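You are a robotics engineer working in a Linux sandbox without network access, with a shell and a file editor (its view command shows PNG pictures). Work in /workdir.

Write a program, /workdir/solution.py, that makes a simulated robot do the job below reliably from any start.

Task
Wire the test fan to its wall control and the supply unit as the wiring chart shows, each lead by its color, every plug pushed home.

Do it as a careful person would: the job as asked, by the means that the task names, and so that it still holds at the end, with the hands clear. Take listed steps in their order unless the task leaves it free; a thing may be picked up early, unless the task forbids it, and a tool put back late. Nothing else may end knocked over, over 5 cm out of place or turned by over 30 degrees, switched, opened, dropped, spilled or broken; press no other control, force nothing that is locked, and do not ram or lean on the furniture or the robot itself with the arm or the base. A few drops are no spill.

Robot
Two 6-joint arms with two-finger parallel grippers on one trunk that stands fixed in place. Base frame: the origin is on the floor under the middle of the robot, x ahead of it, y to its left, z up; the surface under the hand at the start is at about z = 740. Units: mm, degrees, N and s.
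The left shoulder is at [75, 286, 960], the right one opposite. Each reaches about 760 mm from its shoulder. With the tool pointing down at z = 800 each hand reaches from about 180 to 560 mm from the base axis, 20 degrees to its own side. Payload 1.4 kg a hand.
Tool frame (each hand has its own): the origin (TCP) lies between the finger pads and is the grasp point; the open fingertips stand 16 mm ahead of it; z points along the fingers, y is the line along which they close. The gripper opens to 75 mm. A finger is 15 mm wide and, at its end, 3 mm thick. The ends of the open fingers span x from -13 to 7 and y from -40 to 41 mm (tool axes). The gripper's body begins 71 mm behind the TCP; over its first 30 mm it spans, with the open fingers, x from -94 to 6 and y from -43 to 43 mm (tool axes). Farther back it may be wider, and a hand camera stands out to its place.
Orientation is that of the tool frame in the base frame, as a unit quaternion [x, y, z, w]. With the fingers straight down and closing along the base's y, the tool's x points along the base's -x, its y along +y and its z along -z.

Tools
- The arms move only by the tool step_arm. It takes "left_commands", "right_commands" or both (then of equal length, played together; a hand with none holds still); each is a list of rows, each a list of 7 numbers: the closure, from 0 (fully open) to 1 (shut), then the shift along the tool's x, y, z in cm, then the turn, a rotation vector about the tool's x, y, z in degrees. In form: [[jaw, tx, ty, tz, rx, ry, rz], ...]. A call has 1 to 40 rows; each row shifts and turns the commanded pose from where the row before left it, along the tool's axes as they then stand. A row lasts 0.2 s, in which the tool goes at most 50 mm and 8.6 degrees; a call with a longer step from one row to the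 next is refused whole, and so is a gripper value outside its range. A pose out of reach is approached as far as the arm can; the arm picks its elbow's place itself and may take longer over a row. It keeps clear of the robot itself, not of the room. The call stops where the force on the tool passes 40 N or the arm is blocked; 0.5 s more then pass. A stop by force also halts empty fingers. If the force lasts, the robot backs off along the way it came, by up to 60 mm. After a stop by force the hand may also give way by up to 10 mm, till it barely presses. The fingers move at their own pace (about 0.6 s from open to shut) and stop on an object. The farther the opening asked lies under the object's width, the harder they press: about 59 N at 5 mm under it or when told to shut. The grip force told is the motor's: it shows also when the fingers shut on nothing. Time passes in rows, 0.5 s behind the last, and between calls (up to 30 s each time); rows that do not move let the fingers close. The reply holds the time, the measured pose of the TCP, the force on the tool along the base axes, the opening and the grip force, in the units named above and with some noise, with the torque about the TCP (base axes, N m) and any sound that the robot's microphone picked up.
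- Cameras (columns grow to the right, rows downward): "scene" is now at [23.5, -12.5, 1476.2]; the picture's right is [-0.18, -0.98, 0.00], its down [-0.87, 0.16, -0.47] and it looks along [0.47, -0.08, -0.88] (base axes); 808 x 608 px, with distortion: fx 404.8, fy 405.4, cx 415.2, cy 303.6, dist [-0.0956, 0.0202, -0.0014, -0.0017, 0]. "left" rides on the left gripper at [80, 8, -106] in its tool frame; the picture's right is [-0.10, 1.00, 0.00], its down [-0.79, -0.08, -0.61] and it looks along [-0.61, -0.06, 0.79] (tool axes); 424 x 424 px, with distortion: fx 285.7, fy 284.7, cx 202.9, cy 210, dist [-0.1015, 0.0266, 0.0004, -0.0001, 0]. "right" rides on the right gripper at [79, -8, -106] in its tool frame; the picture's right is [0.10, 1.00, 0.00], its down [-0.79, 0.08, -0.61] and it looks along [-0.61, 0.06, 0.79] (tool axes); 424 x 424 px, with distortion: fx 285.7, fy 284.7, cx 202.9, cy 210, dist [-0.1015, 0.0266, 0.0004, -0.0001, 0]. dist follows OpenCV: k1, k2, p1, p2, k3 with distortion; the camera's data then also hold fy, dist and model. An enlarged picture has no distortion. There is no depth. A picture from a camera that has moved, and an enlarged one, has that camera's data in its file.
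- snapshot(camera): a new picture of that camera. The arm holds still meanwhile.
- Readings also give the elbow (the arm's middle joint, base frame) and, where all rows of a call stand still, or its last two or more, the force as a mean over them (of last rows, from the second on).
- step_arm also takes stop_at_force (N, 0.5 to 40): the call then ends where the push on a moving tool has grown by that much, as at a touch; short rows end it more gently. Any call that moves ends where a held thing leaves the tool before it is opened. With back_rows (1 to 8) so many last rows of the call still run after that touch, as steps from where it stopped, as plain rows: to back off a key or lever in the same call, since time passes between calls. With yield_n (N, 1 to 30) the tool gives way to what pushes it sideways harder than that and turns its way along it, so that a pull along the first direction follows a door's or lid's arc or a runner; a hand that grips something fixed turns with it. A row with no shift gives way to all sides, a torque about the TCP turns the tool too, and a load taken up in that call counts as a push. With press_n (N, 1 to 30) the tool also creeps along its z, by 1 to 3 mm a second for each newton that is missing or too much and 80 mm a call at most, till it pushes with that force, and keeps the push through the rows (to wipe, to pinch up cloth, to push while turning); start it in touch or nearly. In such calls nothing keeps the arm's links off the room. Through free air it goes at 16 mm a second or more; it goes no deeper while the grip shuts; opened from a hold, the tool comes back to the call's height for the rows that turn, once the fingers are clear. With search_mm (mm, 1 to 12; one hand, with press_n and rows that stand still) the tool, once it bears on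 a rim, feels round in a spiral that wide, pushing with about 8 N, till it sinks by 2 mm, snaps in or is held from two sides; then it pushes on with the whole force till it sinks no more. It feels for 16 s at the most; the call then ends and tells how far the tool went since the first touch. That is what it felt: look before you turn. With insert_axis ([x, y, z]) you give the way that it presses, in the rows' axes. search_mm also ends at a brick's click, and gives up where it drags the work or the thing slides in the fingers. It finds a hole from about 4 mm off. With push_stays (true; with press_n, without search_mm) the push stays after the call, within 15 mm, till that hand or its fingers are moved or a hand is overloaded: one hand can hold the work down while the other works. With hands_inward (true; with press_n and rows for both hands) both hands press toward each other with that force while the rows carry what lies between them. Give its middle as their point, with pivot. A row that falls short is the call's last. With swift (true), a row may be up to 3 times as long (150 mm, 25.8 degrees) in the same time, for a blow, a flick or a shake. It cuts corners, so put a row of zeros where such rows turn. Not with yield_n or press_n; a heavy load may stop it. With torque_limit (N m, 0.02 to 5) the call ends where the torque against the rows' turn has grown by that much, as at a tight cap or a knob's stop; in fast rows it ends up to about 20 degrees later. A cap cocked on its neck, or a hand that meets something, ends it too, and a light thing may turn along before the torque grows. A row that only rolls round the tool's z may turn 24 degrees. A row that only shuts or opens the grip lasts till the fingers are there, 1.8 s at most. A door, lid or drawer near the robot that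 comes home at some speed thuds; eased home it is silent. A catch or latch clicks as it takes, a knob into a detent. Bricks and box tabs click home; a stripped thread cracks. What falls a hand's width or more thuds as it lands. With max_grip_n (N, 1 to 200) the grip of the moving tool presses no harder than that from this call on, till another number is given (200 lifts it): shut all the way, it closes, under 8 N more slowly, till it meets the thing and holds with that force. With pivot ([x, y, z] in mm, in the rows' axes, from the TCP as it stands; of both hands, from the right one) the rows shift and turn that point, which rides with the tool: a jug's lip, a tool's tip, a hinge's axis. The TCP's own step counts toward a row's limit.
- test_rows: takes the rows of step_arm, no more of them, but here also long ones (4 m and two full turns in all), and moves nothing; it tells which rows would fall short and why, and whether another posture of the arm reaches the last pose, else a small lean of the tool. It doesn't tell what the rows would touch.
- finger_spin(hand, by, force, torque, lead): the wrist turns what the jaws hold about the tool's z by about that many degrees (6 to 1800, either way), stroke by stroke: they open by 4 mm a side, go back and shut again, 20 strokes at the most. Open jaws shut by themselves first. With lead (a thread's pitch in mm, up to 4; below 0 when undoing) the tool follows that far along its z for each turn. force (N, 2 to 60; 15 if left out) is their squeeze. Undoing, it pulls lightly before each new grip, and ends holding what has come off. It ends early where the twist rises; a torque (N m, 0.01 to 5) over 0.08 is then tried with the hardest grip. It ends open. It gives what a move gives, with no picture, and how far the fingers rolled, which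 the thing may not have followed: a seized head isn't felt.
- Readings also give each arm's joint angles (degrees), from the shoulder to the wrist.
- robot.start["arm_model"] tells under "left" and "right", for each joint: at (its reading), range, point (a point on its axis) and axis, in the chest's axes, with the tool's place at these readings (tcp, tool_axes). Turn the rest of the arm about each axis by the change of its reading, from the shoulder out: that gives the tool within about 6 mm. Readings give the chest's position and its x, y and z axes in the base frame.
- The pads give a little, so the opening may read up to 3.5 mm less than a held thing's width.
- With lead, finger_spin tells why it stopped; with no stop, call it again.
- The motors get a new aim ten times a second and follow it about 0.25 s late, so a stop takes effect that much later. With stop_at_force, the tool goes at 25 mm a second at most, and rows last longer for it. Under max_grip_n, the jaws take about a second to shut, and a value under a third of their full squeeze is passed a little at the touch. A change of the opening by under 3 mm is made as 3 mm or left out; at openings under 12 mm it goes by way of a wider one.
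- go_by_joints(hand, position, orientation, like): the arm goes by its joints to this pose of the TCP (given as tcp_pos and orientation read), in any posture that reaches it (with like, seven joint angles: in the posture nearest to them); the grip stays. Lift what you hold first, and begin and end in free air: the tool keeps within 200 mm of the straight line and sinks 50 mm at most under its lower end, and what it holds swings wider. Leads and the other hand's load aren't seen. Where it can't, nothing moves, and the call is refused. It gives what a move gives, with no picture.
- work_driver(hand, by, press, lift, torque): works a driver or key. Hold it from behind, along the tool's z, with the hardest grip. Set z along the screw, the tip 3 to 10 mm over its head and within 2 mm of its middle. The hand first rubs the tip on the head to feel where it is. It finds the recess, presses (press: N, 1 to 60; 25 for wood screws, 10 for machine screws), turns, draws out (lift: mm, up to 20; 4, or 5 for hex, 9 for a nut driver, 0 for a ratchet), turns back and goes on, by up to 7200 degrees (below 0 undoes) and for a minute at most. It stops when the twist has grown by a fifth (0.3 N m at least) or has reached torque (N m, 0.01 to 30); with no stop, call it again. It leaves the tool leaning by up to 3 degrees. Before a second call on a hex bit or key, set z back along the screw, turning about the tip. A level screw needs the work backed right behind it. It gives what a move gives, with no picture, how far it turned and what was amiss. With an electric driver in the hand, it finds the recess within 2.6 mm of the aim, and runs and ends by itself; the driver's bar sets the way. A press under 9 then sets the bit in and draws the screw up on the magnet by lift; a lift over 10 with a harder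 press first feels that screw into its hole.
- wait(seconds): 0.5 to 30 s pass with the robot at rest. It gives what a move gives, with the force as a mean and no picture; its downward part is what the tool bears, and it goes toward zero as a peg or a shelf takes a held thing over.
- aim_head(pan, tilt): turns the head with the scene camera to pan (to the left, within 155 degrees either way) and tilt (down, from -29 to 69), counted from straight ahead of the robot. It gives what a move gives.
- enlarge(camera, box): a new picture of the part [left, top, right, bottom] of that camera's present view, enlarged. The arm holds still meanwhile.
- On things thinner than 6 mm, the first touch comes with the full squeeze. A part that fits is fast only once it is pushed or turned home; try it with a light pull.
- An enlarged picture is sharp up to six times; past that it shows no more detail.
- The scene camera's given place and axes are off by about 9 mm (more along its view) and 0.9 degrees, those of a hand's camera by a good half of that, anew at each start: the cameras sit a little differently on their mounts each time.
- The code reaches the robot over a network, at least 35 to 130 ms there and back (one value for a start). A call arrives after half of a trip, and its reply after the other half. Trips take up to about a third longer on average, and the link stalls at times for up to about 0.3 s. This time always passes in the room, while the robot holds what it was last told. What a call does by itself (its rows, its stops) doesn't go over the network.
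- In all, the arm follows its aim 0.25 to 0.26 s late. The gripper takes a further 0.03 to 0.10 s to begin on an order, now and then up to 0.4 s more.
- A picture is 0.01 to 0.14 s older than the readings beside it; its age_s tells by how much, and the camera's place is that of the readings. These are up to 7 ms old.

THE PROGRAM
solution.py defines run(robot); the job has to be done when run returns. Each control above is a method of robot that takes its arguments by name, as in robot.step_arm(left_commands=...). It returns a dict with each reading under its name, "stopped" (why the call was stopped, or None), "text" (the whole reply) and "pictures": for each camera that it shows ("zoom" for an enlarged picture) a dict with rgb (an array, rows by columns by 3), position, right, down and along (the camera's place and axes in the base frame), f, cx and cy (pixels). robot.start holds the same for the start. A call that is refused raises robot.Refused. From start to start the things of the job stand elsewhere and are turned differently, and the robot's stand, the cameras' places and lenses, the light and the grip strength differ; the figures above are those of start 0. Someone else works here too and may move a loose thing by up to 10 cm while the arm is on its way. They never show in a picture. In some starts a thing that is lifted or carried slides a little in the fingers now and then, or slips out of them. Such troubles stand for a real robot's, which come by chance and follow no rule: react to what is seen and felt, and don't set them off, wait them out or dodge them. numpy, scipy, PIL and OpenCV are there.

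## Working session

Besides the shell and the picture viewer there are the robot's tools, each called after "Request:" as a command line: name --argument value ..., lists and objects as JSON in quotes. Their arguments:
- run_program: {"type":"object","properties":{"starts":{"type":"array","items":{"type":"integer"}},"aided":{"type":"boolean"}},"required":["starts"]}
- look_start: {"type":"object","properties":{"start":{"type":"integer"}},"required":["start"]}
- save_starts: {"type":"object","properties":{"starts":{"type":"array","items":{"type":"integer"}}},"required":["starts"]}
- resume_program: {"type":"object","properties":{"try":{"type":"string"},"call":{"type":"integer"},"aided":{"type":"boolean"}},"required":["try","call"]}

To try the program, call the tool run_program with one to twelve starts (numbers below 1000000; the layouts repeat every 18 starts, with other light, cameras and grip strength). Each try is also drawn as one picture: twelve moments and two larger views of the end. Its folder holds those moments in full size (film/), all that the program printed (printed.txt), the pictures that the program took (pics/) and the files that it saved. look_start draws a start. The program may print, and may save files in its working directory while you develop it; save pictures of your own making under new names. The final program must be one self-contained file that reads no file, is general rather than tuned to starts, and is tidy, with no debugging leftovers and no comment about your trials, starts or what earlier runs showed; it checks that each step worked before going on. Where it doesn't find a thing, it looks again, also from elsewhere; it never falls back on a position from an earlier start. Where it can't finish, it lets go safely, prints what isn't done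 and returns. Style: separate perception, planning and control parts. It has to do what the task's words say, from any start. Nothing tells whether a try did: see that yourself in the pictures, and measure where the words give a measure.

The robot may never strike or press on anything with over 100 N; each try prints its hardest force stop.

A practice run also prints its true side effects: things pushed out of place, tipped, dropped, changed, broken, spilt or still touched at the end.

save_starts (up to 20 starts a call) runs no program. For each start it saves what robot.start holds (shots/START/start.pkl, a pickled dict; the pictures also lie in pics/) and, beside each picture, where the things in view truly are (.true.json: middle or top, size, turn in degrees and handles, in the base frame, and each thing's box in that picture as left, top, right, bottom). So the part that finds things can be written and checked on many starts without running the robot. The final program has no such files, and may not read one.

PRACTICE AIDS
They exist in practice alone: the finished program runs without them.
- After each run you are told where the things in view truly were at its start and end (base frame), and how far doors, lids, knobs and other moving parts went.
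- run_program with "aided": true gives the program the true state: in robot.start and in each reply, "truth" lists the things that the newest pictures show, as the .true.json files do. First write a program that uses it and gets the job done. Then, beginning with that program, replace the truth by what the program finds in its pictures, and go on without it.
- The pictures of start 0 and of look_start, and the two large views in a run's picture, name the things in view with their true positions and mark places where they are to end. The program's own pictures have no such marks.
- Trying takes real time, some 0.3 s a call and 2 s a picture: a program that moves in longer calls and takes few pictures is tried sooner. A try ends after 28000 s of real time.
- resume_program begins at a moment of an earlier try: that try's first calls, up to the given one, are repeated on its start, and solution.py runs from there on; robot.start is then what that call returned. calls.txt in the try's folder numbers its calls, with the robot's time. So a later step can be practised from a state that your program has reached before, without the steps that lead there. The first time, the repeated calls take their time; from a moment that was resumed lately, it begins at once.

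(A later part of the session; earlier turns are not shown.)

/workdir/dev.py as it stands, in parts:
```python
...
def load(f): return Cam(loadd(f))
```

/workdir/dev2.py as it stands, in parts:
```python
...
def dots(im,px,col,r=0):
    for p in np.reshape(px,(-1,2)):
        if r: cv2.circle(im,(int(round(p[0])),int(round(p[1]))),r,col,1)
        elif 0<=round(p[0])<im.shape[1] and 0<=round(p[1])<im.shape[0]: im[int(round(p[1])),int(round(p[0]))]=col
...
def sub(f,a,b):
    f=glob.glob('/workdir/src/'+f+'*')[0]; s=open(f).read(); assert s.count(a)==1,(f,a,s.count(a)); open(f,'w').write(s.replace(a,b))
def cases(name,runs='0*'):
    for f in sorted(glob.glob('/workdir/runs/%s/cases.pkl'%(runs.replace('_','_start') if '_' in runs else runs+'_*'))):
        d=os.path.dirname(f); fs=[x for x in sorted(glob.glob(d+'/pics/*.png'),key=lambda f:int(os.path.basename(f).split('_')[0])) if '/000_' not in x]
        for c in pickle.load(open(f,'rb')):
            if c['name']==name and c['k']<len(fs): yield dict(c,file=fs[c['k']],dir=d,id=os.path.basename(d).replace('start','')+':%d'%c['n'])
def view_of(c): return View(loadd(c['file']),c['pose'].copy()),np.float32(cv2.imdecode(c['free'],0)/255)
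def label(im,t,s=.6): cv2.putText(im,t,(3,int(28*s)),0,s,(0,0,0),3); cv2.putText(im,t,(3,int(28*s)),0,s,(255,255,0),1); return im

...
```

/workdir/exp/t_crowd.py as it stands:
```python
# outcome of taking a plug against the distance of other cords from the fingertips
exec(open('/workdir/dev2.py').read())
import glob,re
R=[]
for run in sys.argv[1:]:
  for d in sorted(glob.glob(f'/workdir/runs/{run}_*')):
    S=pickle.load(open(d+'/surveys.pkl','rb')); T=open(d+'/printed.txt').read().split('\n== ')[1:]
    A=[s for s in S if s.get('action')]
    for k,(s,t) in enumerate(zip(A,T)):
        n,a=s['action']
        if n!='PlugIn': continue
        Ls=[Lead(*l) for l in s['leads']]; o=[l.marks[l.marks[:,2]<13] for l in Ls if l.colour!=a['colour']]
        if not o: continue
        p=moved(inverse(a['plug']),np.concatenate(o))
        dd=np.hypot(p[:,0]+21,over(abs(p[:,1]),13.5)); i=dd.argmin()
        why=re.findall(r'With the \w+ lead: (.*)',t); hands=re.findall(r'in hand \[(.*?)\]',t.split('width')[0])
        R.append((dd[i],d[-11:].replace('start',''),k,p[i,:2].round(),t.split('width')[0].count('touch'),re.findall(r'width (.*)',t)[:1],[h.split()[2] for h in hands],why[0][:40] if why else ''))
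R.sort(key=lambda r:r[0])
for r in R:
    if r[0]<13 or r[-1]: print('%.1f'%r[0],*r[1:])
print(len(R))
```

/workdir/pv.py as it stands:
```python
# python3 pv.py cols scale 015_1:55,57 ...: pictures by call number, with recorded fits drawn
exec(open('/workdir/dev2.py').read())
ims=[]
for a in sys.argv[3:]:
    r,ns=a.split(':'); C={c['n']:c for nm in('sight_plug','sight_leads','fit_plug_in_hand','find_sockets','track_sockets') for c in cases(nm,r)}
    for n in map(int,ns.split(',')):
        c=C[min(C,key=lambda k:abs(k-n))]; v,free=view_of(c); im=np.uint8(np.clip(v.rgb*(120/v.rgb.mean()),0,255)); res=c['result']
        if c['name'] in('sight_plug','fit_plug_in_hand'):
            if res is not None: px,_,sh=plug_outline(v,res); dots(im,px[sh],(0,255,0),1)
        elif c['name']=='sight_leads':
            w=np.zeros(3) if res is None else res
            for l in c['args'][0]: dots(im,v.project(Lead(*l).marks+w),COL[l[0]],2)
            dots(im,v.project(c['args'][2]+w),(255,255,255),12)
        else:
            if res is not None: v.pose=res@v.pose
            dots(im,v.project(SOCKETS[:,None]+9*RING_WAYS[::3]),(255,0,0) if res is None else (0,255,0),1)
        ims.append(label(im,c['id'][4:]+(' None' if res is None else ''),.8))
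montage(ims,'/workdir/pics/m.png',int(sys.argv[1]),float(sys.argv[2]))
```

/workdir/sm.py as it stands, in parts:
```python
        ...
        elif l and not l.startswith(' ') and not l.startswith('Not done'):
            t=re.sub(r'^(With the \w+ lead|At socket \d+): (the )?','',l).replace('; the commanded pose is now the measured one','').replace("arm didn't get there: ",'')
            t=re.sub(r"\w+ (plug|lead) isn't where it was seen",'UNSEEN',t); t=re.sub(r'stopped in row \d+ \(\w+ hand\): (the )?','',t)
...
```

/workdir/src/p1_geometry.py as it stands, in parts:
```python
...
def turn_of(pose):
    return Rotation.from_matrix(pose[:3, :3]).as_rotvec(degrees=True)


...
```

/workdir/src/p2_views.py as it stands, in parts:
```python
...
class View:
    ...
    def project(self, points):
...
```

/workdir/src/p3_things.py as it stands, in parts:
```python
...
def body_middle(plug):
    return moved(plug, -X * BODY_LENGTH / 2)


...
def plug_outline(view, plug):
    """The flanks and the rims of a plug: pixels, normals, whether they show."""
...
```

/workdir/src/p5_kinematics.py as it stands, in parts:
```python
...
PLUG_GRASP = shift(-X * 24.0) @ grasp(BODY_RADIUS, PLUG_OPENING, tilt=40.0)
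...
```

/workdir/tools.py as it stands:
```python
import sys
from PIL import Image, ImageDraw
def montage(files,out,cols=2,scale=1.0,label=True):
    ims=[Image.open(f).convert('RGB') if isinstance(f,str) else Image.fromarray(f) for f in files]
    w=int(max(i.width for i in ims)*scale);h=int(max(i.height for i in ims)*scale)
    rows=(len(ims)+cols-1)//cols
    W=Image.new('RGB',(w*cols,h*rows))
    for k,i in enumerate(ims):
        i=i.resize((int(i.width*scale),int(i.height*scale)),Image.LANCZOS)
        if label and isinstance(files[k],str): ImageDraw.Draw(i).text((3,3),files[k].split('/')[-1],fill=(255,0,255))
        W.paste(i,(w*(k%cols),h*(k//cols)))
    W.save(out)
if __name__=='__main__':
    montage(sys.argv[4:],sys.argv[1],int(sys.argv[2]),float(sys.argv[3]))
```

```bash
cd /workdir && cat > act.sh <<'E'
#!/bin/sh
# act.sh 019_65 10: the printed lines of one action, compact
python3 - "$@" <<'P'
import sys,re
T=open('/workdir/runs/%s/printed.txt'%sys.argv[1].replace('_','_start')).read().split('\n== ')[1:]
for k in sys.argv[2:]:
    t=T[int(k)].split('\n--')[0]
    t=re.sub(r' +',' ',t).replace('[ ','[').replace(' ]',']').replace('\n F',' | F').replace('array','').replace('; the commanded pose is now the measured one','').replace(' (the readings are from after the stop)','')
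    print('==',sys.argv[1],t.replace('\n',';'))
P
E
chmod +x act.sh; ./act.sh 019_65 10; ./act.sh 019_66 13; ./act.sh 019_73 10; ./act.sh 019_60 18
```

```text
== 019_65 573 t555 PlugIn left white ->7 roll -40 from [-187. -544.] -89; 576 sight (([-0.1, -9.3, 0.]), ([0., 0., 1.])); 578 sight (([-0.5, -10.5, 0.]), ([0., 0., -1.])); 583 touch z 3.3 lag -9.3; 584 in hand [-1.8 -1.9 -0.6] [0. 5.8 -3.1]; width 10.6; 585 learn 4 [-0.9 2.3 -3.3] [0. 0. 0.]; 588 learn 0.5 [1.6 -0.7 2.] [0.1 0.4 -0.]; 589 in hand [-3. 0.3 0.1] [0. 1.5 -0.3]; 591 in hand [0.5 0.3 0.5] [0. 4.3 -0.9]; 592 d -13.7 [-0.7 0.4] rear [0.3 4.4] lag 3; 594 d -8.7 [-0.5 1.1] rear [0.3 4.3] lag 1; 596 d -4.8 [-0.1 0.4] rear [0.5 3.] lag 1; 598 d -3.2 [-0.3 -0.9] rear [0.3 1.6] lag 1; 600 d -0.6 [-0. -0.4] rear [0.4 1.7] lag 1; 602 d 1.6 [0.5 0.5] rear [0.8 2.2] lag 1; 604 d 2.9 [-0.2 -0.5] rear [-0. 1.1] lag 2; 606 d 3.3 [-0.1 -0.5] rear [0.1 1.3] lag 3; 608 d 3.8 [-0.1 -0.5] rear [0. 1.5] lag 5 | F [9. 0. 0.] ; 610 d 8.1 [0.1 0.8] rear [-0. 0.3] lag 55 | F [12. 0. 0.] ; 612 d 8.7 [0.2 0.9] rear [0. 0.3] lag 78 | F [15. 0. 0.] ; 614 d 9.3 [0.1 1.] rear [-0.2 0.4] lag 94 | F [18. 0. 0.] ; 616 d 9.5 [0.2 1.1] rear [-0.2 0.4] lag 110 | F [20. 0. 0.] ; 618 d 9.8 [0.3 1.2] rear [-0.2 0.5] lag 119 | F [22. 0. 0.] ; 620 d 10.1 [0.2 1.4] rear [-0.2 0.6] lag 128 | F [24. 0. 0.] ; 622 d 10.6 [0.2 1.6] rear [-0.2 0.7] lag 136;At socket 8: the left arm didn't get there: stopped in row 2 (left hand): the force on the tool passed its limit at 40 N.; 626 track_sockets None; 626 d 1.5 [-0.3 -3.4] rear [-0.3 -1.8] lag -0; LEFT 7 NOT snapped 0.8; gaps - 0.0 -2.0 -2.0 -2.0 -2.0 -1.5 5.0 -1.5 -
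== 019_66 643 t694 PlugIn right white ->7 roll -40 from [-120. -566.] -77; 646 sight (([-0.4, -3.5, 0.]), ([0., 0., 1.])); 648 sight (([-0.5, -4.6, 0.]), ([0., 0., 1.])); 652 touch z 0.7 lag -7.5; 653 in hand [2.6 -0. 0.3] [0. 4. -0.1]; 658 touch z 1.0 lag -7.1; 659 in hand [-2.2 -1.8 -0.2] [-0. 1.4 -0.3]; width 10.8; 660 learn 4 [4.7 3.8 -0.4] [0. 0. 0.]; 663 learn 0.5 [1.1 -0.6 0.2] [-0.2 0.5 0.4]; 664 in hand [-1.6 0. 0.1] [0. 2. 0.2]; 666 in hand [2.9 0.1 0.7] [-0. 6.3 0.2]; 667 d -11.4 [1.1 -0.7] rear [0.8 3.8] lag 1; 669 d -7.2 [1. 0.4] rear [0.9 4.3] lag 0; 671 d -5.4 [-0.6 -0.2] rear [-0.7 3.3] lag 0; 673 d -2.6 [0.1 0.1] rear [0.1 3.2] lag 0; 675 d -0.4 [-0.4 -0.] rear [-0.3 2.8] lag -0; 677 d 1.0 [0.3 -0.7] rear [0.3 2.] lag 1; 679 d 3.6 [-0.5 0.6] rear [-0.4 2.9] lag 0; 681 d 4.8 [0. -0.6] rear [0.1 1.6] lag 1; 683 d 5.8 [-0. -1.] rear [0. 1.2] lag 3; 685 d 7.1 [-0. -0.8] rear [-0.1 1.2] lag 3; 687 d 7.7 [-0.1 -0.8] rear [-0.3 1.2] lag 5; 689 d 9.2 [-0.1 -0.6] rear [-0.4 1.3] lag 5; 691 d 10.7 [-0.1 -0.4] rear [-0.4 1.3] lag 6; 693 d 11.4 [-0.1 -0.4] rear [-0.6 1.3] lag 7; 695 d 11.8 [-0.1 -0.4] rear [-0.7 1.4] lag 9 | F [9. 0. 0.] ; 697 d 5.4 [-0.1 1.8] rear [-0.6 1.2] lag 32 | F [12. 0.2 -0.4] ; 699 d 5.2 [-0.1 1.8] rear [-0.7 1.3] lag 42 | F [15. 0.4 -0.8] ; 701 d 5.3 [-0.2 1.8] rear [-0.8 1.3] lag 50 | F [18. 0.6 -1.2] ; 703 d 5.1 [-0.2 1.9] rear [-0.8 1.3] lag 58 | F [20. 0.9 -1.6] ; 705 d 5.3 [-0.2 1.9] rear [-0.7 1.3] lag 63 | F [22. 1.1 -2.] ; 707 d 5.6 [-0.2 2.] rear [-0.6 1.2] lag 68 | F [24. 1.3 -2.3] ; 709 d 5.7 [-0.1 2.] rear [-0.6 1.3] lag 73 | F [26. 1.5 -2.7] ; 711 d 5.7 [-0. 2.1] rear [-0.6 1.4] lag 78 | F [28. 1.6 -3.1] ; 713 d 6.0 [-0.1 2.1] rear [-0.7 1.5] lag 83 | F [30. 1.9 -3.6] ; 715 d 6.2 [-0.1 2.1] rear [-0.7 1.5] lag 87;At socket 8: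 the right arm didn't get there: stopped in row 2 (right hand): the force on the tool passed its limit at 40 N.; 719 d 5.0 [-0.1 2.3] rear [-1.3 2.1] lag 0; LEFT 7 NOT snapped 4.8; gaps - - -2.0 -2.0 -2.0 -2.0 -2.0 4.0 - -
== 019_73 514 t533 PlugIn right white ->7 roll -40 from [-130. -551.] -83; 517 sight (([-2.6, -2.1, 0.]), ([0., 0., -0.])); 519 sight (([-0.4, -2.8, 0.]), ([0., 0., 0.])); 523 touch z 0.4 lag -7.8; 524 in hand [3.6 1.5 0.1] [0. 3.6 -0.1]; 530 touch z -0.0 lag -7.5; 531 in hand [-3.5 -2.2 -0.1] [0. 1.1 -0.4]; 539 touch z 0.3 lag -7.1; 540 in hand [1.7 -1.1 0.4] [-0. 4.8 -0.]; width 10.9; 541 learn 4 [1.8 2. -0.3] [0. 0. 0.]; 544 learn 0.5 [1. -0.1 -0.4] [0.2 -0.1 -0.]; 545 in hand [-3.4 0.2 0.1] [-0. 1.5 -0.9]; 547 in hand [3.7 0.2 0.8] [-0. 7.2 0.2]; 548 d -10.3 [1.7 -1.2] rear [0.3 3.8] lag 3; 550 d -6.1 [0.4 -0.4] rear [-0.7 4.2] lag 3; 552 d -3.6 [0.2 -0.2] rear [-0.9 4.] lag 2; 554 d -1.8 [0.5 -0.1] rear [-0.5 3.9] lag 3; 556 d 0.6 [-0.9 -0.1] rear [-1.8 3.7] lag 3; 558 d 2.8 [-0.2 -0.] rear [-1.1 3.5] lag 2; 560 d 5.0 [0.3 -0.4] rear [-0.4 2.9] lag 2; 562 d 5.8 [0.2 -1.5] rear [-0.6 1.8] lag 4; 564 d 6.0 [0.2 -1.4] rear [-0.6 1.9] lag 4; 566 d 6.8 [0.2 -1.4] rear [-0.7 2.] lag 5 | F [9. 0. 0.] ; 568 d 9.3 [-0.1 0.2] rear [0.2 -0.4] lag 31 | F [12. 0. 0.] ; 570 d 9.0 [-0. 0.3] rear [-0. -0.3] lag 46 | F [15. 0. 0.] ; 572 d 9.1 [-0.1 0.3] rear [0. -0.4] lag 56 | F [18. 0. 0.] ; 574 d 9.0 [0. 0.4] rear [0.1 -0.3] lag 65 | F [20. 0. 0.] ; 576 d 9.0 [-0. 0.4] rear [-0. -0.3] lag 72 | F [22. 0. 0.] ; 578 d 8.8 [-0. 0.5] rear [-0.1 -0.2] lag 78 | F [24. 0. 0.] ; 580 d 9.0 [-0. 0.5] rear [-0.2 -0.2] lag 84 | F [26. 0. 0.] ; 582 d 9.0 [0. 0.5] rear [-0.1 -0.2] lag 89 | F [28. 0. 0.] ; 584 d 9.0 [0. 0.5] rear [-0.2 -0.2] lag 94;At socket 8: the right arm didn't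 get there: stopped in row 2 (right hand): the force on the tool passed its limit at 40 N.; 588 d 8.6 [-0.1 0.6] rear [-0.6 0.5] lag 0; LEFT 7 NOT snapped 8.6; gaps - 0.0 -2.0 -2.0 - -1.5 -1.5 7.5 - -
== 019_60 888 t912 PlugIn left white ->1 roll -50 from [-123. 37.] 83; 891 sight (([-3.2, 4.5, 0.]), ([0., 0., -1.])); 893 sight (([1.3, 4.5, 0.]), ([0., 0., 0.])); 897 touch z 0.4 lag -7.2; 898 in hand [1.9 0.8 -0.2] [0. 0.5 0.6]; width 10.8; 899 learn 4 [6.1 -0.8 -0.2] [0. 0. 0.]; 902 learn 0.5 [0.4 -0. -0.2] [-0. -0.1 0.3]; 903 in hand [5.6 0.7 0.5] [-0. 4.1 -0.]; 905 in hand [6.6 0.6 0.3] [0. 4.1 -0.2]; 906 d -15.7 [2. -0.5] rear [2.9 2.4] lag 3; 908 d -10.6 [1.2 2.3] rear [2. 4.1] lag 1; 910 d -6.8 [-0.2 1.7] rear [0.5 2.8] lag 1; 912 d -7.2 [0.2 -0.5] rear [0.7 0.8] lag 2; 914 d -4.8 [0.6 0.3] rear [1.1 1.1] lag 2; 916 d -2.3 [-0.4 -0.4] rear [0.1 -0.] lag 2; 918 d 0.3 [-0.5 0.2] rear [-0.1 0.2] lag 1; 920 d 2.9 [-0.8 0.7] rear [-0.5 0.1] lag 1; 922 d 4.5 [0.2 0.2] rear [0.4 -0.5] lag 2; 924 d 5.8 [0.3 -0.6] rear [0.4 -1.6] lag 3; 926 d 6.2 [0.6 -0.5] rear [0.6 -1.4] lag 4; 928 d 6.3 [0.6 -0.5] rear [0.5 -1.3] lag 6 | F [9. 0. 0.] ; 930 d 5.9 [0.6 -0.3] rear [0.3 -1.3] lag 44 | F [12. -0.1 0.4] ; 932 d 8.3 [0.7 0.3] rear [0.4 -1.1] lag 58 | F [15. -0.2 0.6] ; 934 d 8.7 [0.7 0.4] rear [0.3 -1.1] lag 74 | F [18. -0.3 0.9] ; 936 d 8.9 [0.7 0.5] rear [0.4 -0.8] lag 85 | F [20. -0.3 1.] ; 938 d 8.7 [0.9 0.7] rear [0.6 -0.5] lag 94 | F [22. -0.4 1.] ; 940 d 9.1 [0.8 0.7] rear [0.4 -0.6] lag 100 | F [24. -0.4 1.] ; 942 d 9.4 [0.7 0.7] rear [0.3 -0.6] lag 106 | F [26. -0.4 1.] ; 944 d 9.9 [0.7 0.9] rear [0.3 -0.4] lag 111 | F [28. -0.4 1.] ; 946 d 10.2 [0.7 0.9] rear [0.2 -0.4] lag 117;At socket 2: the left arm didn't get there: stopped in row 2 (left hand): the arm was blocked.;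 950 track_sockets None; 950 d 4.7 [0.3 -5.7] rear [-0.4 -5.] lag 0; 955 learn 0.5 [5.4 4.3 2.8] [0.6 -1. 0.6]; 956 in hand [1.1 0.5 0.1] [0. 3.4 -0.4]; 958 in hand [2.4 0.4 0.7] [0. 6.2 -0.5]; 959 d -9.3 [1.1 7.5] rear [2.1 9.4] lag -3; 961 d -5.5 [0.7 2.5] rear [1.4 3.8] lag -4; 963 d -4.4 [-0.5 1.2] rear [0.3 2.5] lag -4; 965 d -2.3 [-0.2 0.1] rear [0.5 1.] lag -4; 967 d 0.1 [-0.3 0.5] rear [0.3 1.1] lag -4; 969 d 1.7 [0. -0.5] rear [0.6 -0.1] lag -3; 971 d 2.4 [0.1 -0.4] rear [0.5 -0.] lag -2; 973 d 2.9 [0.2 -0.3] rear [0.6 0.] lag -1; 975 d 3.5 [0.1 -0.3] rear [0.4 0.1] lag 1; 977 d 3.7 [0.2 -0.3] rear [0.4 0.3] lag 3; 979 d 4.5 [0.2 -0.2] rear [0.2 0.4] lag 4; 981 d 6.1 [0.3 0.] rear [0.2 0.5] lag 4; 983 d 6.4 [0.3 -0.1] rear [0. 0.5] lag 7; 985 d 6.3 [0.3 -0.2] rear [-0. 0.6] lag 9 | F [9. 0. 0.] ; 987 d 5.0 [0.2 -0.2] rear [-0.1 -0.7] lag 44 | F [12. 0. 0.] ; 989 d 4.5 [0.2 -0.1] rear [-0. -0.4] lag 58 | F [15. 0. 0.] ; 991 d 5.0 [0.2 -0.] rear [-0.1 -0.4] lag 69 | F [18. 0. 0.] ; 993 d 4.9 [0.2 -0.] rear [-0. -0.4] lag 81 | F [20. 0. 0.] ; 995 d 5.0 [0.2 0.1] rear [0.1 -0.3] lag 88 | F [22. 0. 0.] ; 997 d 5.0 [0.3 0.2] rear [0.2 -0.2] lag 94 | F [24. 0. 0.] ; 999 d 5.1 [0.3 0.2] rear [0.1 -0.3] lag 100 | F [26. 0. 0.] ; 1001 d 5.3 [0.2 0.3] rear [0.1 -0.3] lag 106;At socket 2: the left arm didn't get there: stopped in row 2 (left hand): the arm was blocked.; 1005 track_sockets None; 1005 d 0.2 [0.3 -5.2] rear [-0. -4.] lag -0; 1010 learn 0.5 [5.2 3.7 1.8] [0.7 -1.5 0.8]; 1011 in hand [1.3 0.3 0.] [0. 4.9 0.]; 1013 in hand [1.8 0.3 -0.1] [0. 4.8 -0.1]; 1014 d -9.1 [-0. 8.7] rear [0.7 8.9] lag -4; 1016 d -5.5 [1.4 3.3] rear [1.9 2.9] lag -4; 1018 d -4.9 [0.3 0.8] rear [0.8 0.3] lag -4; 1020 d -3.9 [0.8 -0.3] rear [1.2 -0.9] lag -3; 1022 d -0.0 [-0.3 0.7] rear [0.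 -0.8] lag -5; 1024 d 1.8 [0.2 0.6] rear [0.4 -1.3] lag -4; 1026 d 2.0 [0.2 0.6] rear [0.4 -1.1] lag -2; 1028 d 2.7 [0.2 0.6] rear [0.2 -1.1] lag -1; 1030 d 3.0 [0.3 0.6] rear [0.2 -1.2] lag 1; 1032 d 3.3 [0.3 0.5] rear [0.1 -1.3] lag 3; 1034 d 3.5 [0.3 0.4] rear [-0. -1.2] lag 5; 1036 d 3.7 [0.3 -0.] rear [-0.1 -1.7] lag 7 | F [9. 0. 0.] ; 1038 d 5.7 [0.3 -0.1] rear [0.1 -1.7] lag 43 | F [12. -0. 0.6] ; 1040 d 5.9 [0.4 -0.1] rear [0. -1.3] lag 61 | F [15. -0. 1.] ; 1042 d 6.2 [0.5 0.2] rear [0.2 -1.] lag 73 | F [18. -0.1 1.1] ; 1044 d 7.0 [0.5 0.5] rear [0.3 -0.9] lag 85 | F [20. -0.1 1.3] ; 1046 d 8.3 [0.6 1.3] rear [0.3 -0.3] lag 91 | F [22. -0.1 1.3] SNAP; LEFT 1 snapped; gaps - 0.0 -1.5 -2.0 -2.0 -2.0 -1.5 -2.0 -2.0 -
```

```bash
cd /workdir && python3 pv.py 5 0.9 019_65:584,589,591,608,622 019_66:659,664,666,695,715 019_73:540,545,547,566,584 019_60:898,903,905,928,946; grep -n "def fit_plug_in_hand" -B75 -A32 src/p3*
```

```text
223-def changed_plug(plug, change):
224-    """A plug's pose after a change of its x, y, z, pitch and yaw."""
225-    return plug @ nudge(np.r_[change[:3], 0, change[3:]], PLUG_PIVOT)
226-
227-
228-def fit_plug(view, free, plug, spread, start):
229-    """Refine a change of a plug's pose on its outline; spread is that of x, y, z, pitch and yaw in its frame."""
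230-    scale = view.pixels_per_mm(plug[:3, 3])
231-
232-    def outline(values):
233-        pixels, normals, shows = plug_outline(view, changed_plug(plug, values))
234-        return pixels, normals, shows & (sampled(free, pixels) > 0.99)
235-
236-    return fit_outline(view.even(max(0.7, 0.18 * scale)), outline, start, 0, spread,
237-                       [max(2.0, mm * scale) for mm in (0.5, 0.4, 0.4)], 0.015)
238-
239-
240-def plug_solid(plug, margin=0.5):
241-    """Points whose hull covers a plug's body and sleeve."""
242-    rings = ((0, BODY_RADIUS), (-BODY_LENGTH, BODY_RADIUS), (-BODY_LENGTH - SLEEVE_LENGTH, SLEEVE_RADII[1]))
243-    return moved(plug, np.concatenate([X * x + RING_WAYS * (radius + margin) for x, radius in rings]))
244-
245-
246-def edge_scores(view, free, plug, changes, width=2.5, wanted=True):
247-    """How well the picture's edges follow a plug's outline after each of these changes, which differ little."""
248-    mean, image, scores = changes.mean(0), view.vivid(width / 2), []
249-    pixels, normals, shows = plug_outline(view, changed_plug(plug, mean))
250-    shows &= wanted
251-    slopes = np.array([plug_outline(view, changed_plug(plug, mean + step))[0] - pixels for step in np.eye(5)])
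252-    for batch in np.array_split(changes - mean, len(changes) // 2000 + 1):
253-        places = (pixels[shows] + np.tensordot(batch, slopes[:, shows], 1)).astype(np.float32)
254-        across, along = (length(sampled(image, places + way) - sampled(image, places - way))
255-                         for way in (width * normals[shows], width * normals[shows, ::-1] * (1, -1)))
256-        scores.append(np.sum(((across - along) / (across + along + 0.1) - 0.15) * sampled(free, places), 1))
257-    return np.concatenate(scores)
258-
259-
260-def locate_plug(looks, expected, spread):
261-    """Search, from coarse to fine, for a plug's outline within a spread of its expected pose: (pose, support).
262-
263-    The looks are views from one place, each with its mask.
264-    """
265-    sight = unit(PLUG_PIVOT - moved(inverse(expected), looks[0][0].pose[:3, 3]))
266-    ways = np.eye(5)
267-    ways[0, :3], ways[2, :3] = sight, unit(np.cross(sight, Y))
268-    spans, change = 2 * length(ways * spread), np.zeros(5)
269-    for steps, width in (((8, 0.7, 0.7, 2, 3), 4), ((2.5, 0.3, 0.3, 0.7, 1), 2.5)):
270-        changes = change + grid(*(np.arange(-(span // step), span // step + 1) * step
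271-                                  for span, step in zip(spans, steps))).reshape(-1, 5) @ ways
272-        scores = sum(edge_scores(*look, expected, changes, width) for look in looks) - 0.5 * length(changes / spread) ** 2
273-        spans, change = np.minimum(spans, steps), changes[scores.argmax()]
274-    fits = [fit_plug(*look, expected, spread, change) for look in looks]
275-    change = np.average([fit.values for fit in fits], 0, [fit.support ** 2 + 1e-6 for fit in fits])
276-    return changed_plug(expected, change), fits[-1].support
277-
278-
279-def at_height(plug, eye, height):
280-    """The shift along the line of sight from an eye that brings a plug's middle to a height."""
281-    sight = body_middle(plug) - eye
282-    return sight * (height - body_middle(plug)[2]) / sight[2]
283-
284-
285-def sight_plug(view, free, colour, expected, reach, swing):
286-    """A lying plug near its expected pose, as a hand camera sees it; None if it isn't there."""
287-    middle = body_middle(expected)
288-    tint = tints(view.rgb, (free * bare_bench(view)) > 0.5, view.pixels_per_mm(middle))[colour] * free
289-    yaws = heading(expected[:3, 0]) + np.arange(-swing, swing + 1, 4)
290-    score, rough = search_plug(view, tint, middle, reach, 2.0, yaws)
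291-    plug, support = locate_plug([(view, free)], rough, (7, 1.5, 2, 2.5, 4))
292-    if support < 0.3 or score + support < 0.85:
293-        return None
294-    middle = body_middle(plug) + at_height(plug, view.pose[:3, 3], middle[2])
295-    return level_pose(middle, heading(plug[:3, 0])) @ shift(X * BODY_LENGTH / 2)
296-
297-
298:def fit_plug_in_hand(looks, expected, spread):
299-    """The plug between the fingers, from looks in the heel frame; None if unsure.
300-
301-    The camera looks almost along the plug. Its distance is judged from its size and, where
302-    that agrees, more exactly from its expected height over the fingertips.
303-    """
304-    plug, support = locate_plug(looks, expected, spread)
305-    slide = at_height(inverse(expected) @ plug, moved(inverse(expected), looks[0][0].pose[:3, 3]), 0)
306-    slide *= 0.8 / (1 + (length(slide) / 10) ** 4)
307-    return shift(expected[:3, :3] @ slide) @ plug if support > 0.33 else None
308-
309-
310-def socket_gap(view, socket):
311-    """By how much the plug in a socket stands out of it; None if there is no plug."""
312-    gap, aside, pitch, yaw = grid(np.arange(-2, 12.1, 0.5), (-0.6, 0, 0.6), np.arange(-9, 4, 3),
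313-                                  np.arange(-6, 7, 1.5)).reshape(-1, 4).T
314-    lever = np.radians(gap - PLUG_PIVOT[0])
315-    changes = np.column_stack([-gap, aside - lever * yaw, lever * pitch, pitch, yaw])
316-    scores = edge_scores(view, view.beside([]), shift(SOCKETS[socket]), changes, 1.6)
317-    scores -= 2 * (pitch ** 2 + yaw ** 2) / (4 + over(gap)) ** 2
318-    return gap[scores.argmax()] if scores.max() > 8 else None
319-
320-
```

View /workdir/pics/m.png

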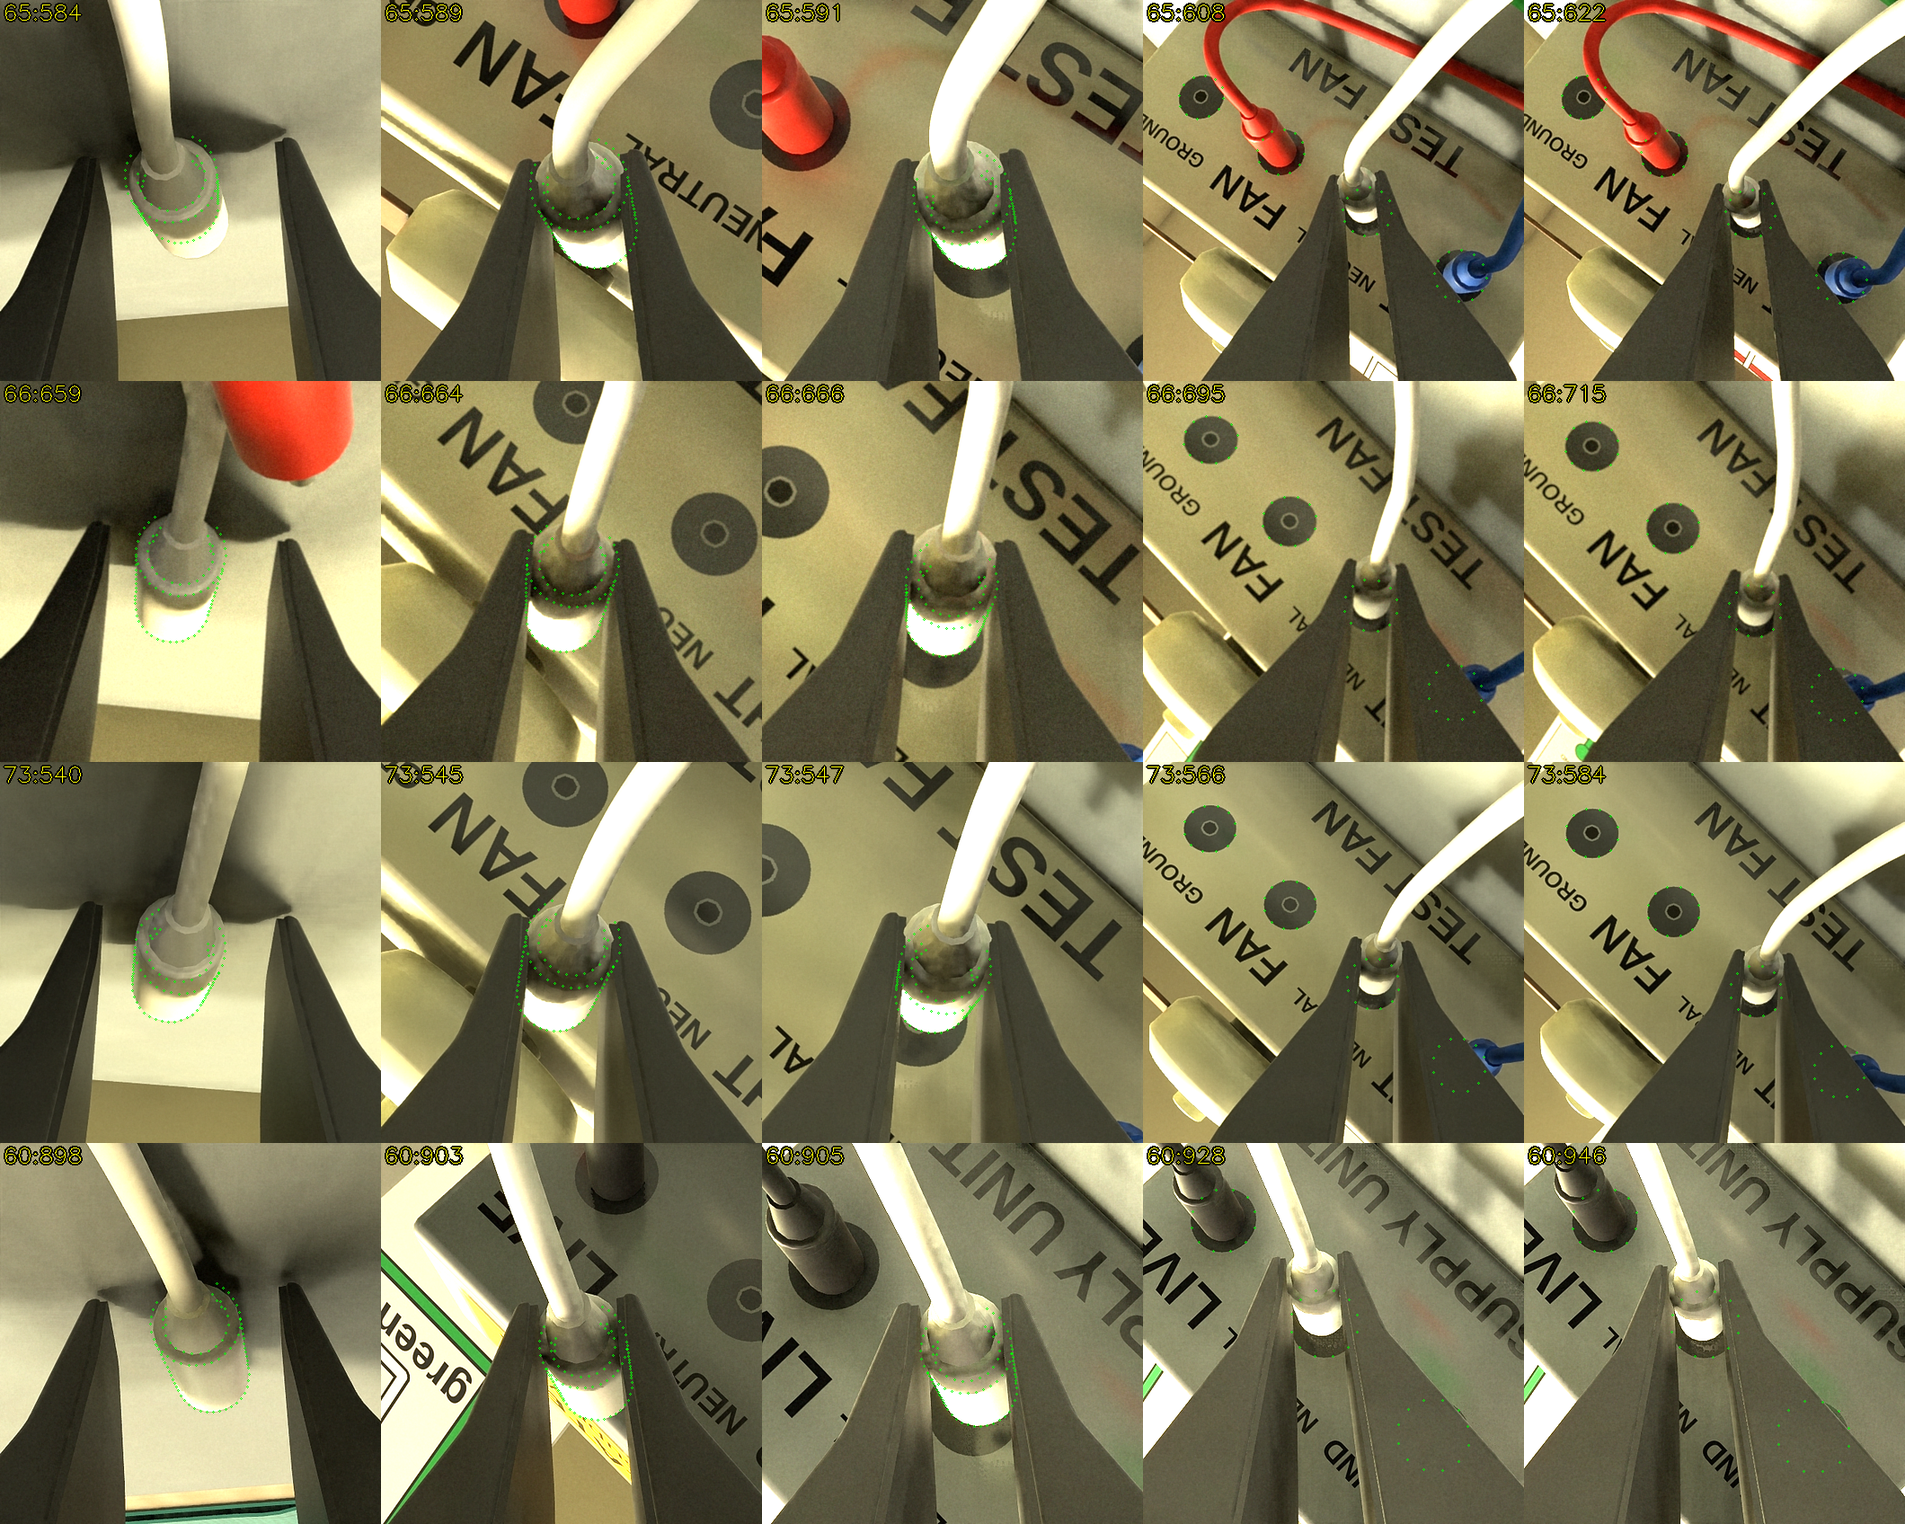

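```bash
cd /workdir; cat exp/t_inhand.py; cat > /tmp/a.py <<'E'
import glob,re,collections,numpy as np
R=collections.defaultdict(list)
for d in sorted(glob.glob('/workdir/runs/01[79]_*')):
    for t in open(d+'/printed.txt').read().split('\n== ')[1:]:
        p=t.split()
        if p[2]!='PlugIn' or 'width' not in t: continue
        f=lambda s:[(float(a.split()[0]),float(b.split()[1])) for a,b in re.findall(r'in hand \[(.*?)\] \[(.*?)\]',s)]
        a,b=f(t.split('width')[0]),f(t.split('width')[1])
        F=re.findall(r'F \[ *([\d.]+).*SNAP',t.split('At socket')[0])
        if len(b)>1: R[p[4]].append((*a[-1],*b[0],*b[1],float(F[0]) if F else 99))
for c,r in R.items():
    r=np.array(r); print(c,len(r),'med',np.median(r,0),'sd',r.std(0).round(1))
    print('   ',' '.join('%.0f/%.0f/%.0f:%d'%(x[1],x[3],x[5],x[6]) for x in r[np.argsort(r[:,5])]))
E
python3 /tmp/a.py; sed -n 195,222p src/p3*; grep -n "def vivid" -B12 -A8 src/p2*
```

```text
exec(open('/workdir/dev2.py').read())
C=pickle.load(open('exp/inhand015.pkl','rb'))
ims=[];D=[];t0=time.time();prev=None
for c in C:
    v,free=view_of(c); nom=c['args'][0]; r=c['result']
    sp=(10,3.5,2,5,2.5) if c['args'][1]>1 else (8,.4,2,6,1)
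    p=fit_plug_in_hand(v,free,nom,sp)
    rel=None if p is None else inverse(nom)@p
    if p is not None and r is not None: D.append(np.r_[(rel-inverse(nom)@r)[:3,3],turn_of(inverse(r)@p)[1:]])
    if c["id"] in ("015_1:130","015_1:149","015_1:170","015_1:191"): assert p is None; continue
    if p is None or r is None or abs(D[-1][0])>4 or abs(D[-1][3])>2.5:
        im=np.uint8(np.clip(v.rgb*(120/v.rgb.mean()),0,255))
        if r is not None: px,_,sh=plug_outline(v,r); dots(im,px[sh][::2],(255,0,255),1)
        if p is not None: px,_,sh=plug_outline(v,p); dots(im,px[sh],(0,255,0),1)
        ims.append(label(im[20:380,70:400].copy(),c['id'][4:]+(' None' if p is None else ' %.0f %.0f p%.0f'%(rel[0,3],rel[2,3],turn_of(rel)[1])),.8))
print((time.time()-t0)/len(C),np.mean(D,0),np.std(D,0),len(ims))
montage(ims[:35],"pics/m.png",7,0.62)
black 48 med [ 0.3   1.15  0.6   1.25  0.25  1.15 18.  ] sd [ 1.3  2.1  2.8  3.3  2.8  3.1 16.6]
    2/-13/-13:22 2/-5/-5:26 0/0/-1:12 1/1/0:18 1/0/0:15 1/0/0:18 -0/0/0:22 2/0/0:20 1/0/0:12 11/0/0:18 1/0/0:15 1/0/0:15 1/0/0:15 1/1/0:18 1/1/1:15 0/1/1:12 1/1/1:15 2/1/1:15 0/0/1:15 1/4/1:24 0/1/1:18 1/1/1:20 1/0/1:15 1/1/1:18 1/1/1:15 1/2/1:18 1/5/1:9 2/2/1:99 1/5/1:15 1/1/1:18 2/2/1:20 1/1/1:22 2/2/2:20 1/2/2:15 1/2/2:20 2/2/2:20 2/6/2:18 1/3/2:20 1/5/2:18 2/2/2:15 2/2/2:22 1/2/2:15 3/2/2:20 4/4/4:12 5/7/4:18 0/6/6:20 7/11/10:18 9/8/11:99
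blue 50 med [ 0.4   1.3   0.35  1.5   0.9   1.35 18.  ] sd [ 1.3  2.9  4.   3.7  3.2  3.9 19.4]
    1/-12/-13:18 -11/-8/-10:22 1/-3/-3:99 0/-0/-0:18 2/1/0:20 1/0/0:12 1/1/0:18 1/1/1:20 2/1/1:18 1/1/1:18 1/2/1:12 1/5/1:15 2/1/1:18 1/1/1:12 1/1/1:24 1/1/1:18 1/1/1:12 2/1/1:12 1/1/1:18 1/-2/1:22 1/1/1:18 1/1/1:18 1/1/1:15 1/2/1:20 2/1/1:18 1/2/1:18 1/2/1:12 2/2/2:18 1/2/2:18 2/1/2:15 2/2/2:22 1/2/2:18 2/2/2:18 1/2/2:18 2/2/2:24 1/2/2:20 2/3/2:15 1/2/2:18 2/2/2:24 2/3/2:22 2/6/3:20 5/2/3:18 4/4/4:20 0/0/4:20 2/6/6:24 12/8/7:99 12/12/8:99 0/11/10:20 2/11/11:22 5/4/14:22
red 46 med [ 0.4   1.3   1.    1.35  1.2   1.2  18.  ] sd [ 1.5  3.   2.8  3.6  2.9  3.6 20.2]
    -8/-8/-8:99 1/-8/-8:20 0/0/0:12 1/1/0:22 0/0/0:18 1/1/0:18 1/0/1:15 2/1/1:15 1/1/1:15 1/1/1:18 1/1/1:18 0/1/1:18 1/1/1:20 1/1/1:12 1/1/1:12 1/1/1:18 1/1/1:20 1/1/1:18 1/1/1:22 1/1/1:18 1/2/1:18 1/2/1:22 1/3/1:15 1/2/1:18 1/1/1:18 2/1/1:24 2/2/1:20 2/2/2:18 2/1/2:22 2/1/2:15 2/2/2:18 2/2/2:20 2/2/2:15 1/2/2:24 2/2/2:22 2/2/2:22 2/3/3:15 3/3/3:15 6/4/4:20 6/4/4:15 2/5/5:20 -7/6/6:20 3/6/6:15 1/13/10:99 12/12/12:22 11/12/13:99
white 48 med [ 0.3  1.1  0.2  1.8  0.5  1.7 18. ] sd [ 1.3  1.5  3.7  2.5  3.   3.2 32. ]
    1/-3/-3:18 0/-0/-0:12 5/-0/-0:12 0/0/0:12 0/0/0:20 1/4/0:12 1/0/0:18 1/1/1:18 0/1/1:18 1/0/1:15 1/1/1:15 1/1/1:12 0/1/1:18 1/3/1:18 2/2/1:99 1/4/1:18 0/1/1:15 2/1/1:18 1/2/1:24 2/2/2:18 2/2/2:18 1/2/2:15 1/2/2:20 1/4/2:26 1/2/2:20 1/2/2:20 2/2/2:12 2/2/2:22 2/2/2:20 3/5/2:18 1/2/2:20 3/3/3:15 1/4/4:18 2/5/4:18 0/4/4:99 6/2/4:99 1/5/5:24 2/5/5:18 1/7/5:18 0/1/6:99 1/7/6:99 1/2/6:99 5/2/7:99 8/8/8:15 1/1/9:99 1/9/10:15 3/9/12:18 1/1/12:99
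green 47 med [ 0.6  1.2  0.   1.3  0.6  1.2 18. ] sd [ 1.1  0.5  2.   0.9  1.8  0.7 16.9]
    1/0/-0:18 1/0/-0:22 1/1/0:20 1/0/0:99 0/0/0:15 1/1/0:18 1/1/0:15 2/1/0:18 1/4/1:18 1/1/1:12 1/1/1:20 0/3/1:15 1/1/1:20 2/1/1:22 1/1/1:12 1/1/1:12 1/1/1:18 1/1/1:15 1/1/1:12 1/1/1:15 1/1/1:18 1/1/1:15 1/1/1:12 1/1/1:18 2/2/1:12 1/1/1:20 1/1/1:18 1/1/1:15 1/3/1:99 1/5/1:12 2/2/1:12 1/1/2:12 1/2/2:20 2/2/2:18 1/2/2:18 2/2/2:15 2/2/2:22 2/2/2:22 2/2/2:18 2/2/2:24 2/3/2:18 2/2/2:15 1/2/2:20 2/2/2:18 2/2/2:18 1/3/2:18 1/2/5:26
                       + [(x, PIN_RADIUS) for x in (3, 6, 9, 11.5)])
PLUG_PIVOT = -X * BODY_LENGTH * 0.75
PLUG_RIMS = np.array([(x, radius, np.radians(angle)) for x, radius, step
                      in ((0, BODY_RADIUS, 10), (-BODY_LENGTH, BODY_RADIUS, 10), (-BODY_LENGTH, SLEEVE_RADII[0], 15))
                      for angle in np.arange(step / 2 - 180, 180, step)])
PLUG_SILHOUETTE = np.r_[np.ones(2 * len(PLUG_FLANKS), bool), PLUG_RIMS[:, 0] == 0]


def plug_outline(view, plug):
    """The flanks and the rims of a plug: pixels, normals, whether they show."""
    eye = moved(inverse(plug), view.pose[:3, 3])
    near, distance = unit(eye * (0, 1, 1)), max(length(eye[1:]), 2 * BODY_RADIUS)
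    flanks = [np.c_[PLUG_FLANKS, side * np.arccos(PLUG_FLANKS[:, 1] / distance)] for side in (1, -1)]
    xs, radii, angles = np.concatenate([*flanks, PLUG_RIMS]).T
    ways = np.outer(np.cos(angles), near) + np.outer(np.sin(angles), np.cross(X, near))
    points = np.outer(xs, X) + radii[:, None] * ways
    on_rim = np.arange(len(xs)) >= 2 * len(PLUG_FLANKS)
    end_in_view = np.where(xs == 0, eye[0] > 0, eye[0] < -BODY_LENGTH)
    rim_shows = np.where(radii == BODY_RADIUS,
                         (np.cos(angles) > BODY_RADIUS / distance) | (end_in_view & (np.abs(np.sin(angles)) > 0.65)),
                         (eye[0] < -2 * distance) & (np.cos(angles) > -0.4))
    to_body = (np.clip(xs, -BODY_LENGTH, 0) - xs) / (eye[0] - xs + 1e-9)
    behind_body = (to_body > 0) & (length((points + to_body[:, None] * (eye - points))[:, 1:]) < BODY_RADIUS + 0.5)
    tangents = np.where(on_rim[:, None], np.cross(X, ways), X)
    pixels, normals = image_normals(view, moved(plug, points), tangents @ plug[:3, :3].T, ways @ plug[:3, :3].T)
    return pixels, normals, np.where(on_rim, rim_shows, ~behind_body) & view.contains(pixels)


9-        self.rgb = np.asarray(picture["rgb"])
10-        self.log = np.log(self.rgb.astype(np.float32) + 12)
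11-        self.size = np.array(self.rgb.shape[1::-1])
12-        self.focus = np.array([picture["f"], picture.get("fy", picture["f"])], float)
13-        self.centre = np.array([picture["cx"], picture["cy"]], float)
14-        self.distortion = np.array(picture.get("dist", np.zeros(5)), float)
15-        axes = np.column_stack([picture[name] for name in ("right", "down", "along")])
16-        self.given_pose = pose_of(picture["position"], Rotation.from_matrix(axes).as_matrix())
17-        self.pose = self.given_pose if pose is None else pose
18-        self.local_level = cv2.blur(self.rgb.mean(2, dtype=np.float32), (41, 41)) + 20
19-        self.vivids = {}
20-
21:    def vivid(self, sigma):
22-        """The smoothed logarithm of the picture, with its colours enhanced."""
23-        if sigma not in self.vivids:
24-            image = blurred(self.log, sigma)
25-            self.vivids[sigma] = image + 1.5 * (image - image.mean(2, keepdims=True))
26-        return self.vivids[sigma]
27-
28-    def even(self, sigma):
29-        """The smoothed picture, divided by its local brightness."""
```

```bash
cd /workdir && sed -n 40,70p dev2.py; cat > exp/t_pitch.py <<'E'
# score profile over pitch for the joint in-hand fits
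exec(open('/workdir/dev2.py').read())
out=[]
for run in ('017','019'):
    C=cases('fit_plug_in_hand',run)
    for a,b in zip(C,C[1:]):
        if b['args'][1][0]==8 and a['args'][1][0]==8 and b['n']-a['n'] in (2,3) and b['result'] is not None: out.append((a,b))
pickle.dump(out,open('exp/pairs.pkl','wb')); print(len(out))
L=pickle.load(open('/workdir/runs/019_start66/log.pkl','rb')); print([t for t in L[666][2]['truth'] if 'white lead plug' in t['name']])
E
python3 exp/t_pitch.py
```

```text
            if rep is None: raise s.Refused('logged refusal')
            rep=dict(rep)
            if n in('snapshot','enlarge'):
                s.file=s.fs[s.k]; s.k+=1
                rep['pictures']={c:dict(d,rgb=np.array(Image.open(s.file).convert('RGB'))) for c,d in rep['pictures'].items()}
            return rep
        return f
COL=dict(green=(0,255,0),white=(255,0,255),black=(255,255,0),red=(0,255,255),blue=(255,128,0))
def draw_leads(v,leads,im=None):
    im=v.rgb.copy() if im is None else im
    for l in leads:
        dots(im,v.project(l.cord[::2]),COL[l.colour],1)
        for e in l.loose:
            if l.plugs[e] is not None: a,b=np.int32(v.project(moved(l.plugs[e],[(-30,0,0),(14,0,0)]))); cv2.arrowedLine(im,tuple(a),tuple(b),COL[l.colour],2,tipLength=.3)
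            else: dots(im,v.project(l.cord[-e]),COL[l.colour],14)
    return im
def describe(a):
    n=type(a).__name__
    if n=='Relay': return '%s %s %s at %s op %d lean %s by %s yaw %.0f'%(n,a.hand,a.colour,a.taken[:2,3].round(),a.opening,np.degrees(np.arcsin(a.taken[2,:2])).round(),(a.laid-a.taken)[:2,3].round(),turn_of(a.laid@inverse(a.taken))[2])
    return '%s %s %s ->%d roll %d'%(n,a.hand,a.colour,a.socket,a.roll)+(' from %s %.0f'%(a.plug[:2,3].round(),heading(a.plug[:3,0])) if n=='PlugIn' else '')

def sub(f,a,b):
    f=glob.glob('/workdir/src/'+f+'*')[0]; s=open(f).read(); assert s.count(a)==1,(f,a,s.count(a)); open(f,'w').write(s.replace(a,b))
def cases(name,runs='0*'):
    for f in sorted(glob.glob('/workdir/runs/%s/cases.pkl'%(runs.replace('_','_start') if '_' in runs else runs+'_*'))):
        d=os.path.dirname(f); fs=[x for x in sorted(glob.glob(d+'/pics/*.png'),key=lambda f:int(os.path.basename(f).split('_')[0])) if '/000_' not in x]
        for c in pickle.load(open(f,'rb')):
            if c['name']==name and c['k']<len(fs): yield dict(c,file=fs[c['k']],dir=d,id=os.path.basename(d).replace('start','')+':%d'%c['n'])
def view_of(c): return View(loadd(c['file']),c['pose'].copy()),np.float32(cv2.imdecode(c['free'],0)/255)
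def label(im,t,s=.6): cv2.putText(im,t,(3,int(28*s)),0,s,(0,0,0),3); cv2.putText(im,t,(3,int(28*s)),0,s,(255,255,0),1); return im
Traceback (most recent call last):
  File "/workdir/exp/t_pitch.py", line 6, in <module>
    for a,b in zip(C,C[1:]):
                     ~^^^^
TypeError: 'generator' object is not subscriptable
```

```bash
cd /workdir && sed -i "s/C=cases('fit_plug_in_hand',run)/C=list(cases('fit_plug_in_hand',run))/" exp/t_pitch.py; python3 exp/t_pitch.py; cat > exp/v_pairs.py <<'E'
exec(open('/workdir/dev2.py').read())
P=pickle.load(open('exp/pairs.pkl','rb')); ims=[]
for a,b in P:
    p=turn_of(PLUG_GRASP@b['result'])[1]
    if abs(p-1.3)>3.3:
        v,f=view_of(b); im=np.uint8(np.clip(255*(v.rgb/255.)**.7,0,255)); px,_,sh=plug_outline(v,b['result']); dots(im,px[sh][::2],(0,255,0) if b['action'][1]['colour']!='green' else (255,0,255),1)
        c=np.int32(v.project(body_middle(b['result']))); ims.append(label(cv2.getRectSubPix(im,(190,230),(float(c[0]),float(c[1]-15))),b['id'][4:]+' %.0f'%p,.55))
montage(ims,'pics/m.png',10,1); print(len(ims))
E
python3 exp/v_pairs.py
```

```text
246
[{'name': 'white lead plug', 'centre': [313.0, 238.0, 746.0], 'size': [12.0, 12.0, 52.0], 'yaw': -12.0, 'tilt': 90, 'foot_top_z': [740.0, 752.0]}, {'name': 'white lead plug', 'centre': [454.0, -153.0, 786.0], 'size': [12.0, 12.0, 52.0], 'yaw': -85.0, 'tilt': 92, 'foot_top_z': [777.0, 794.0]}]
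40
```

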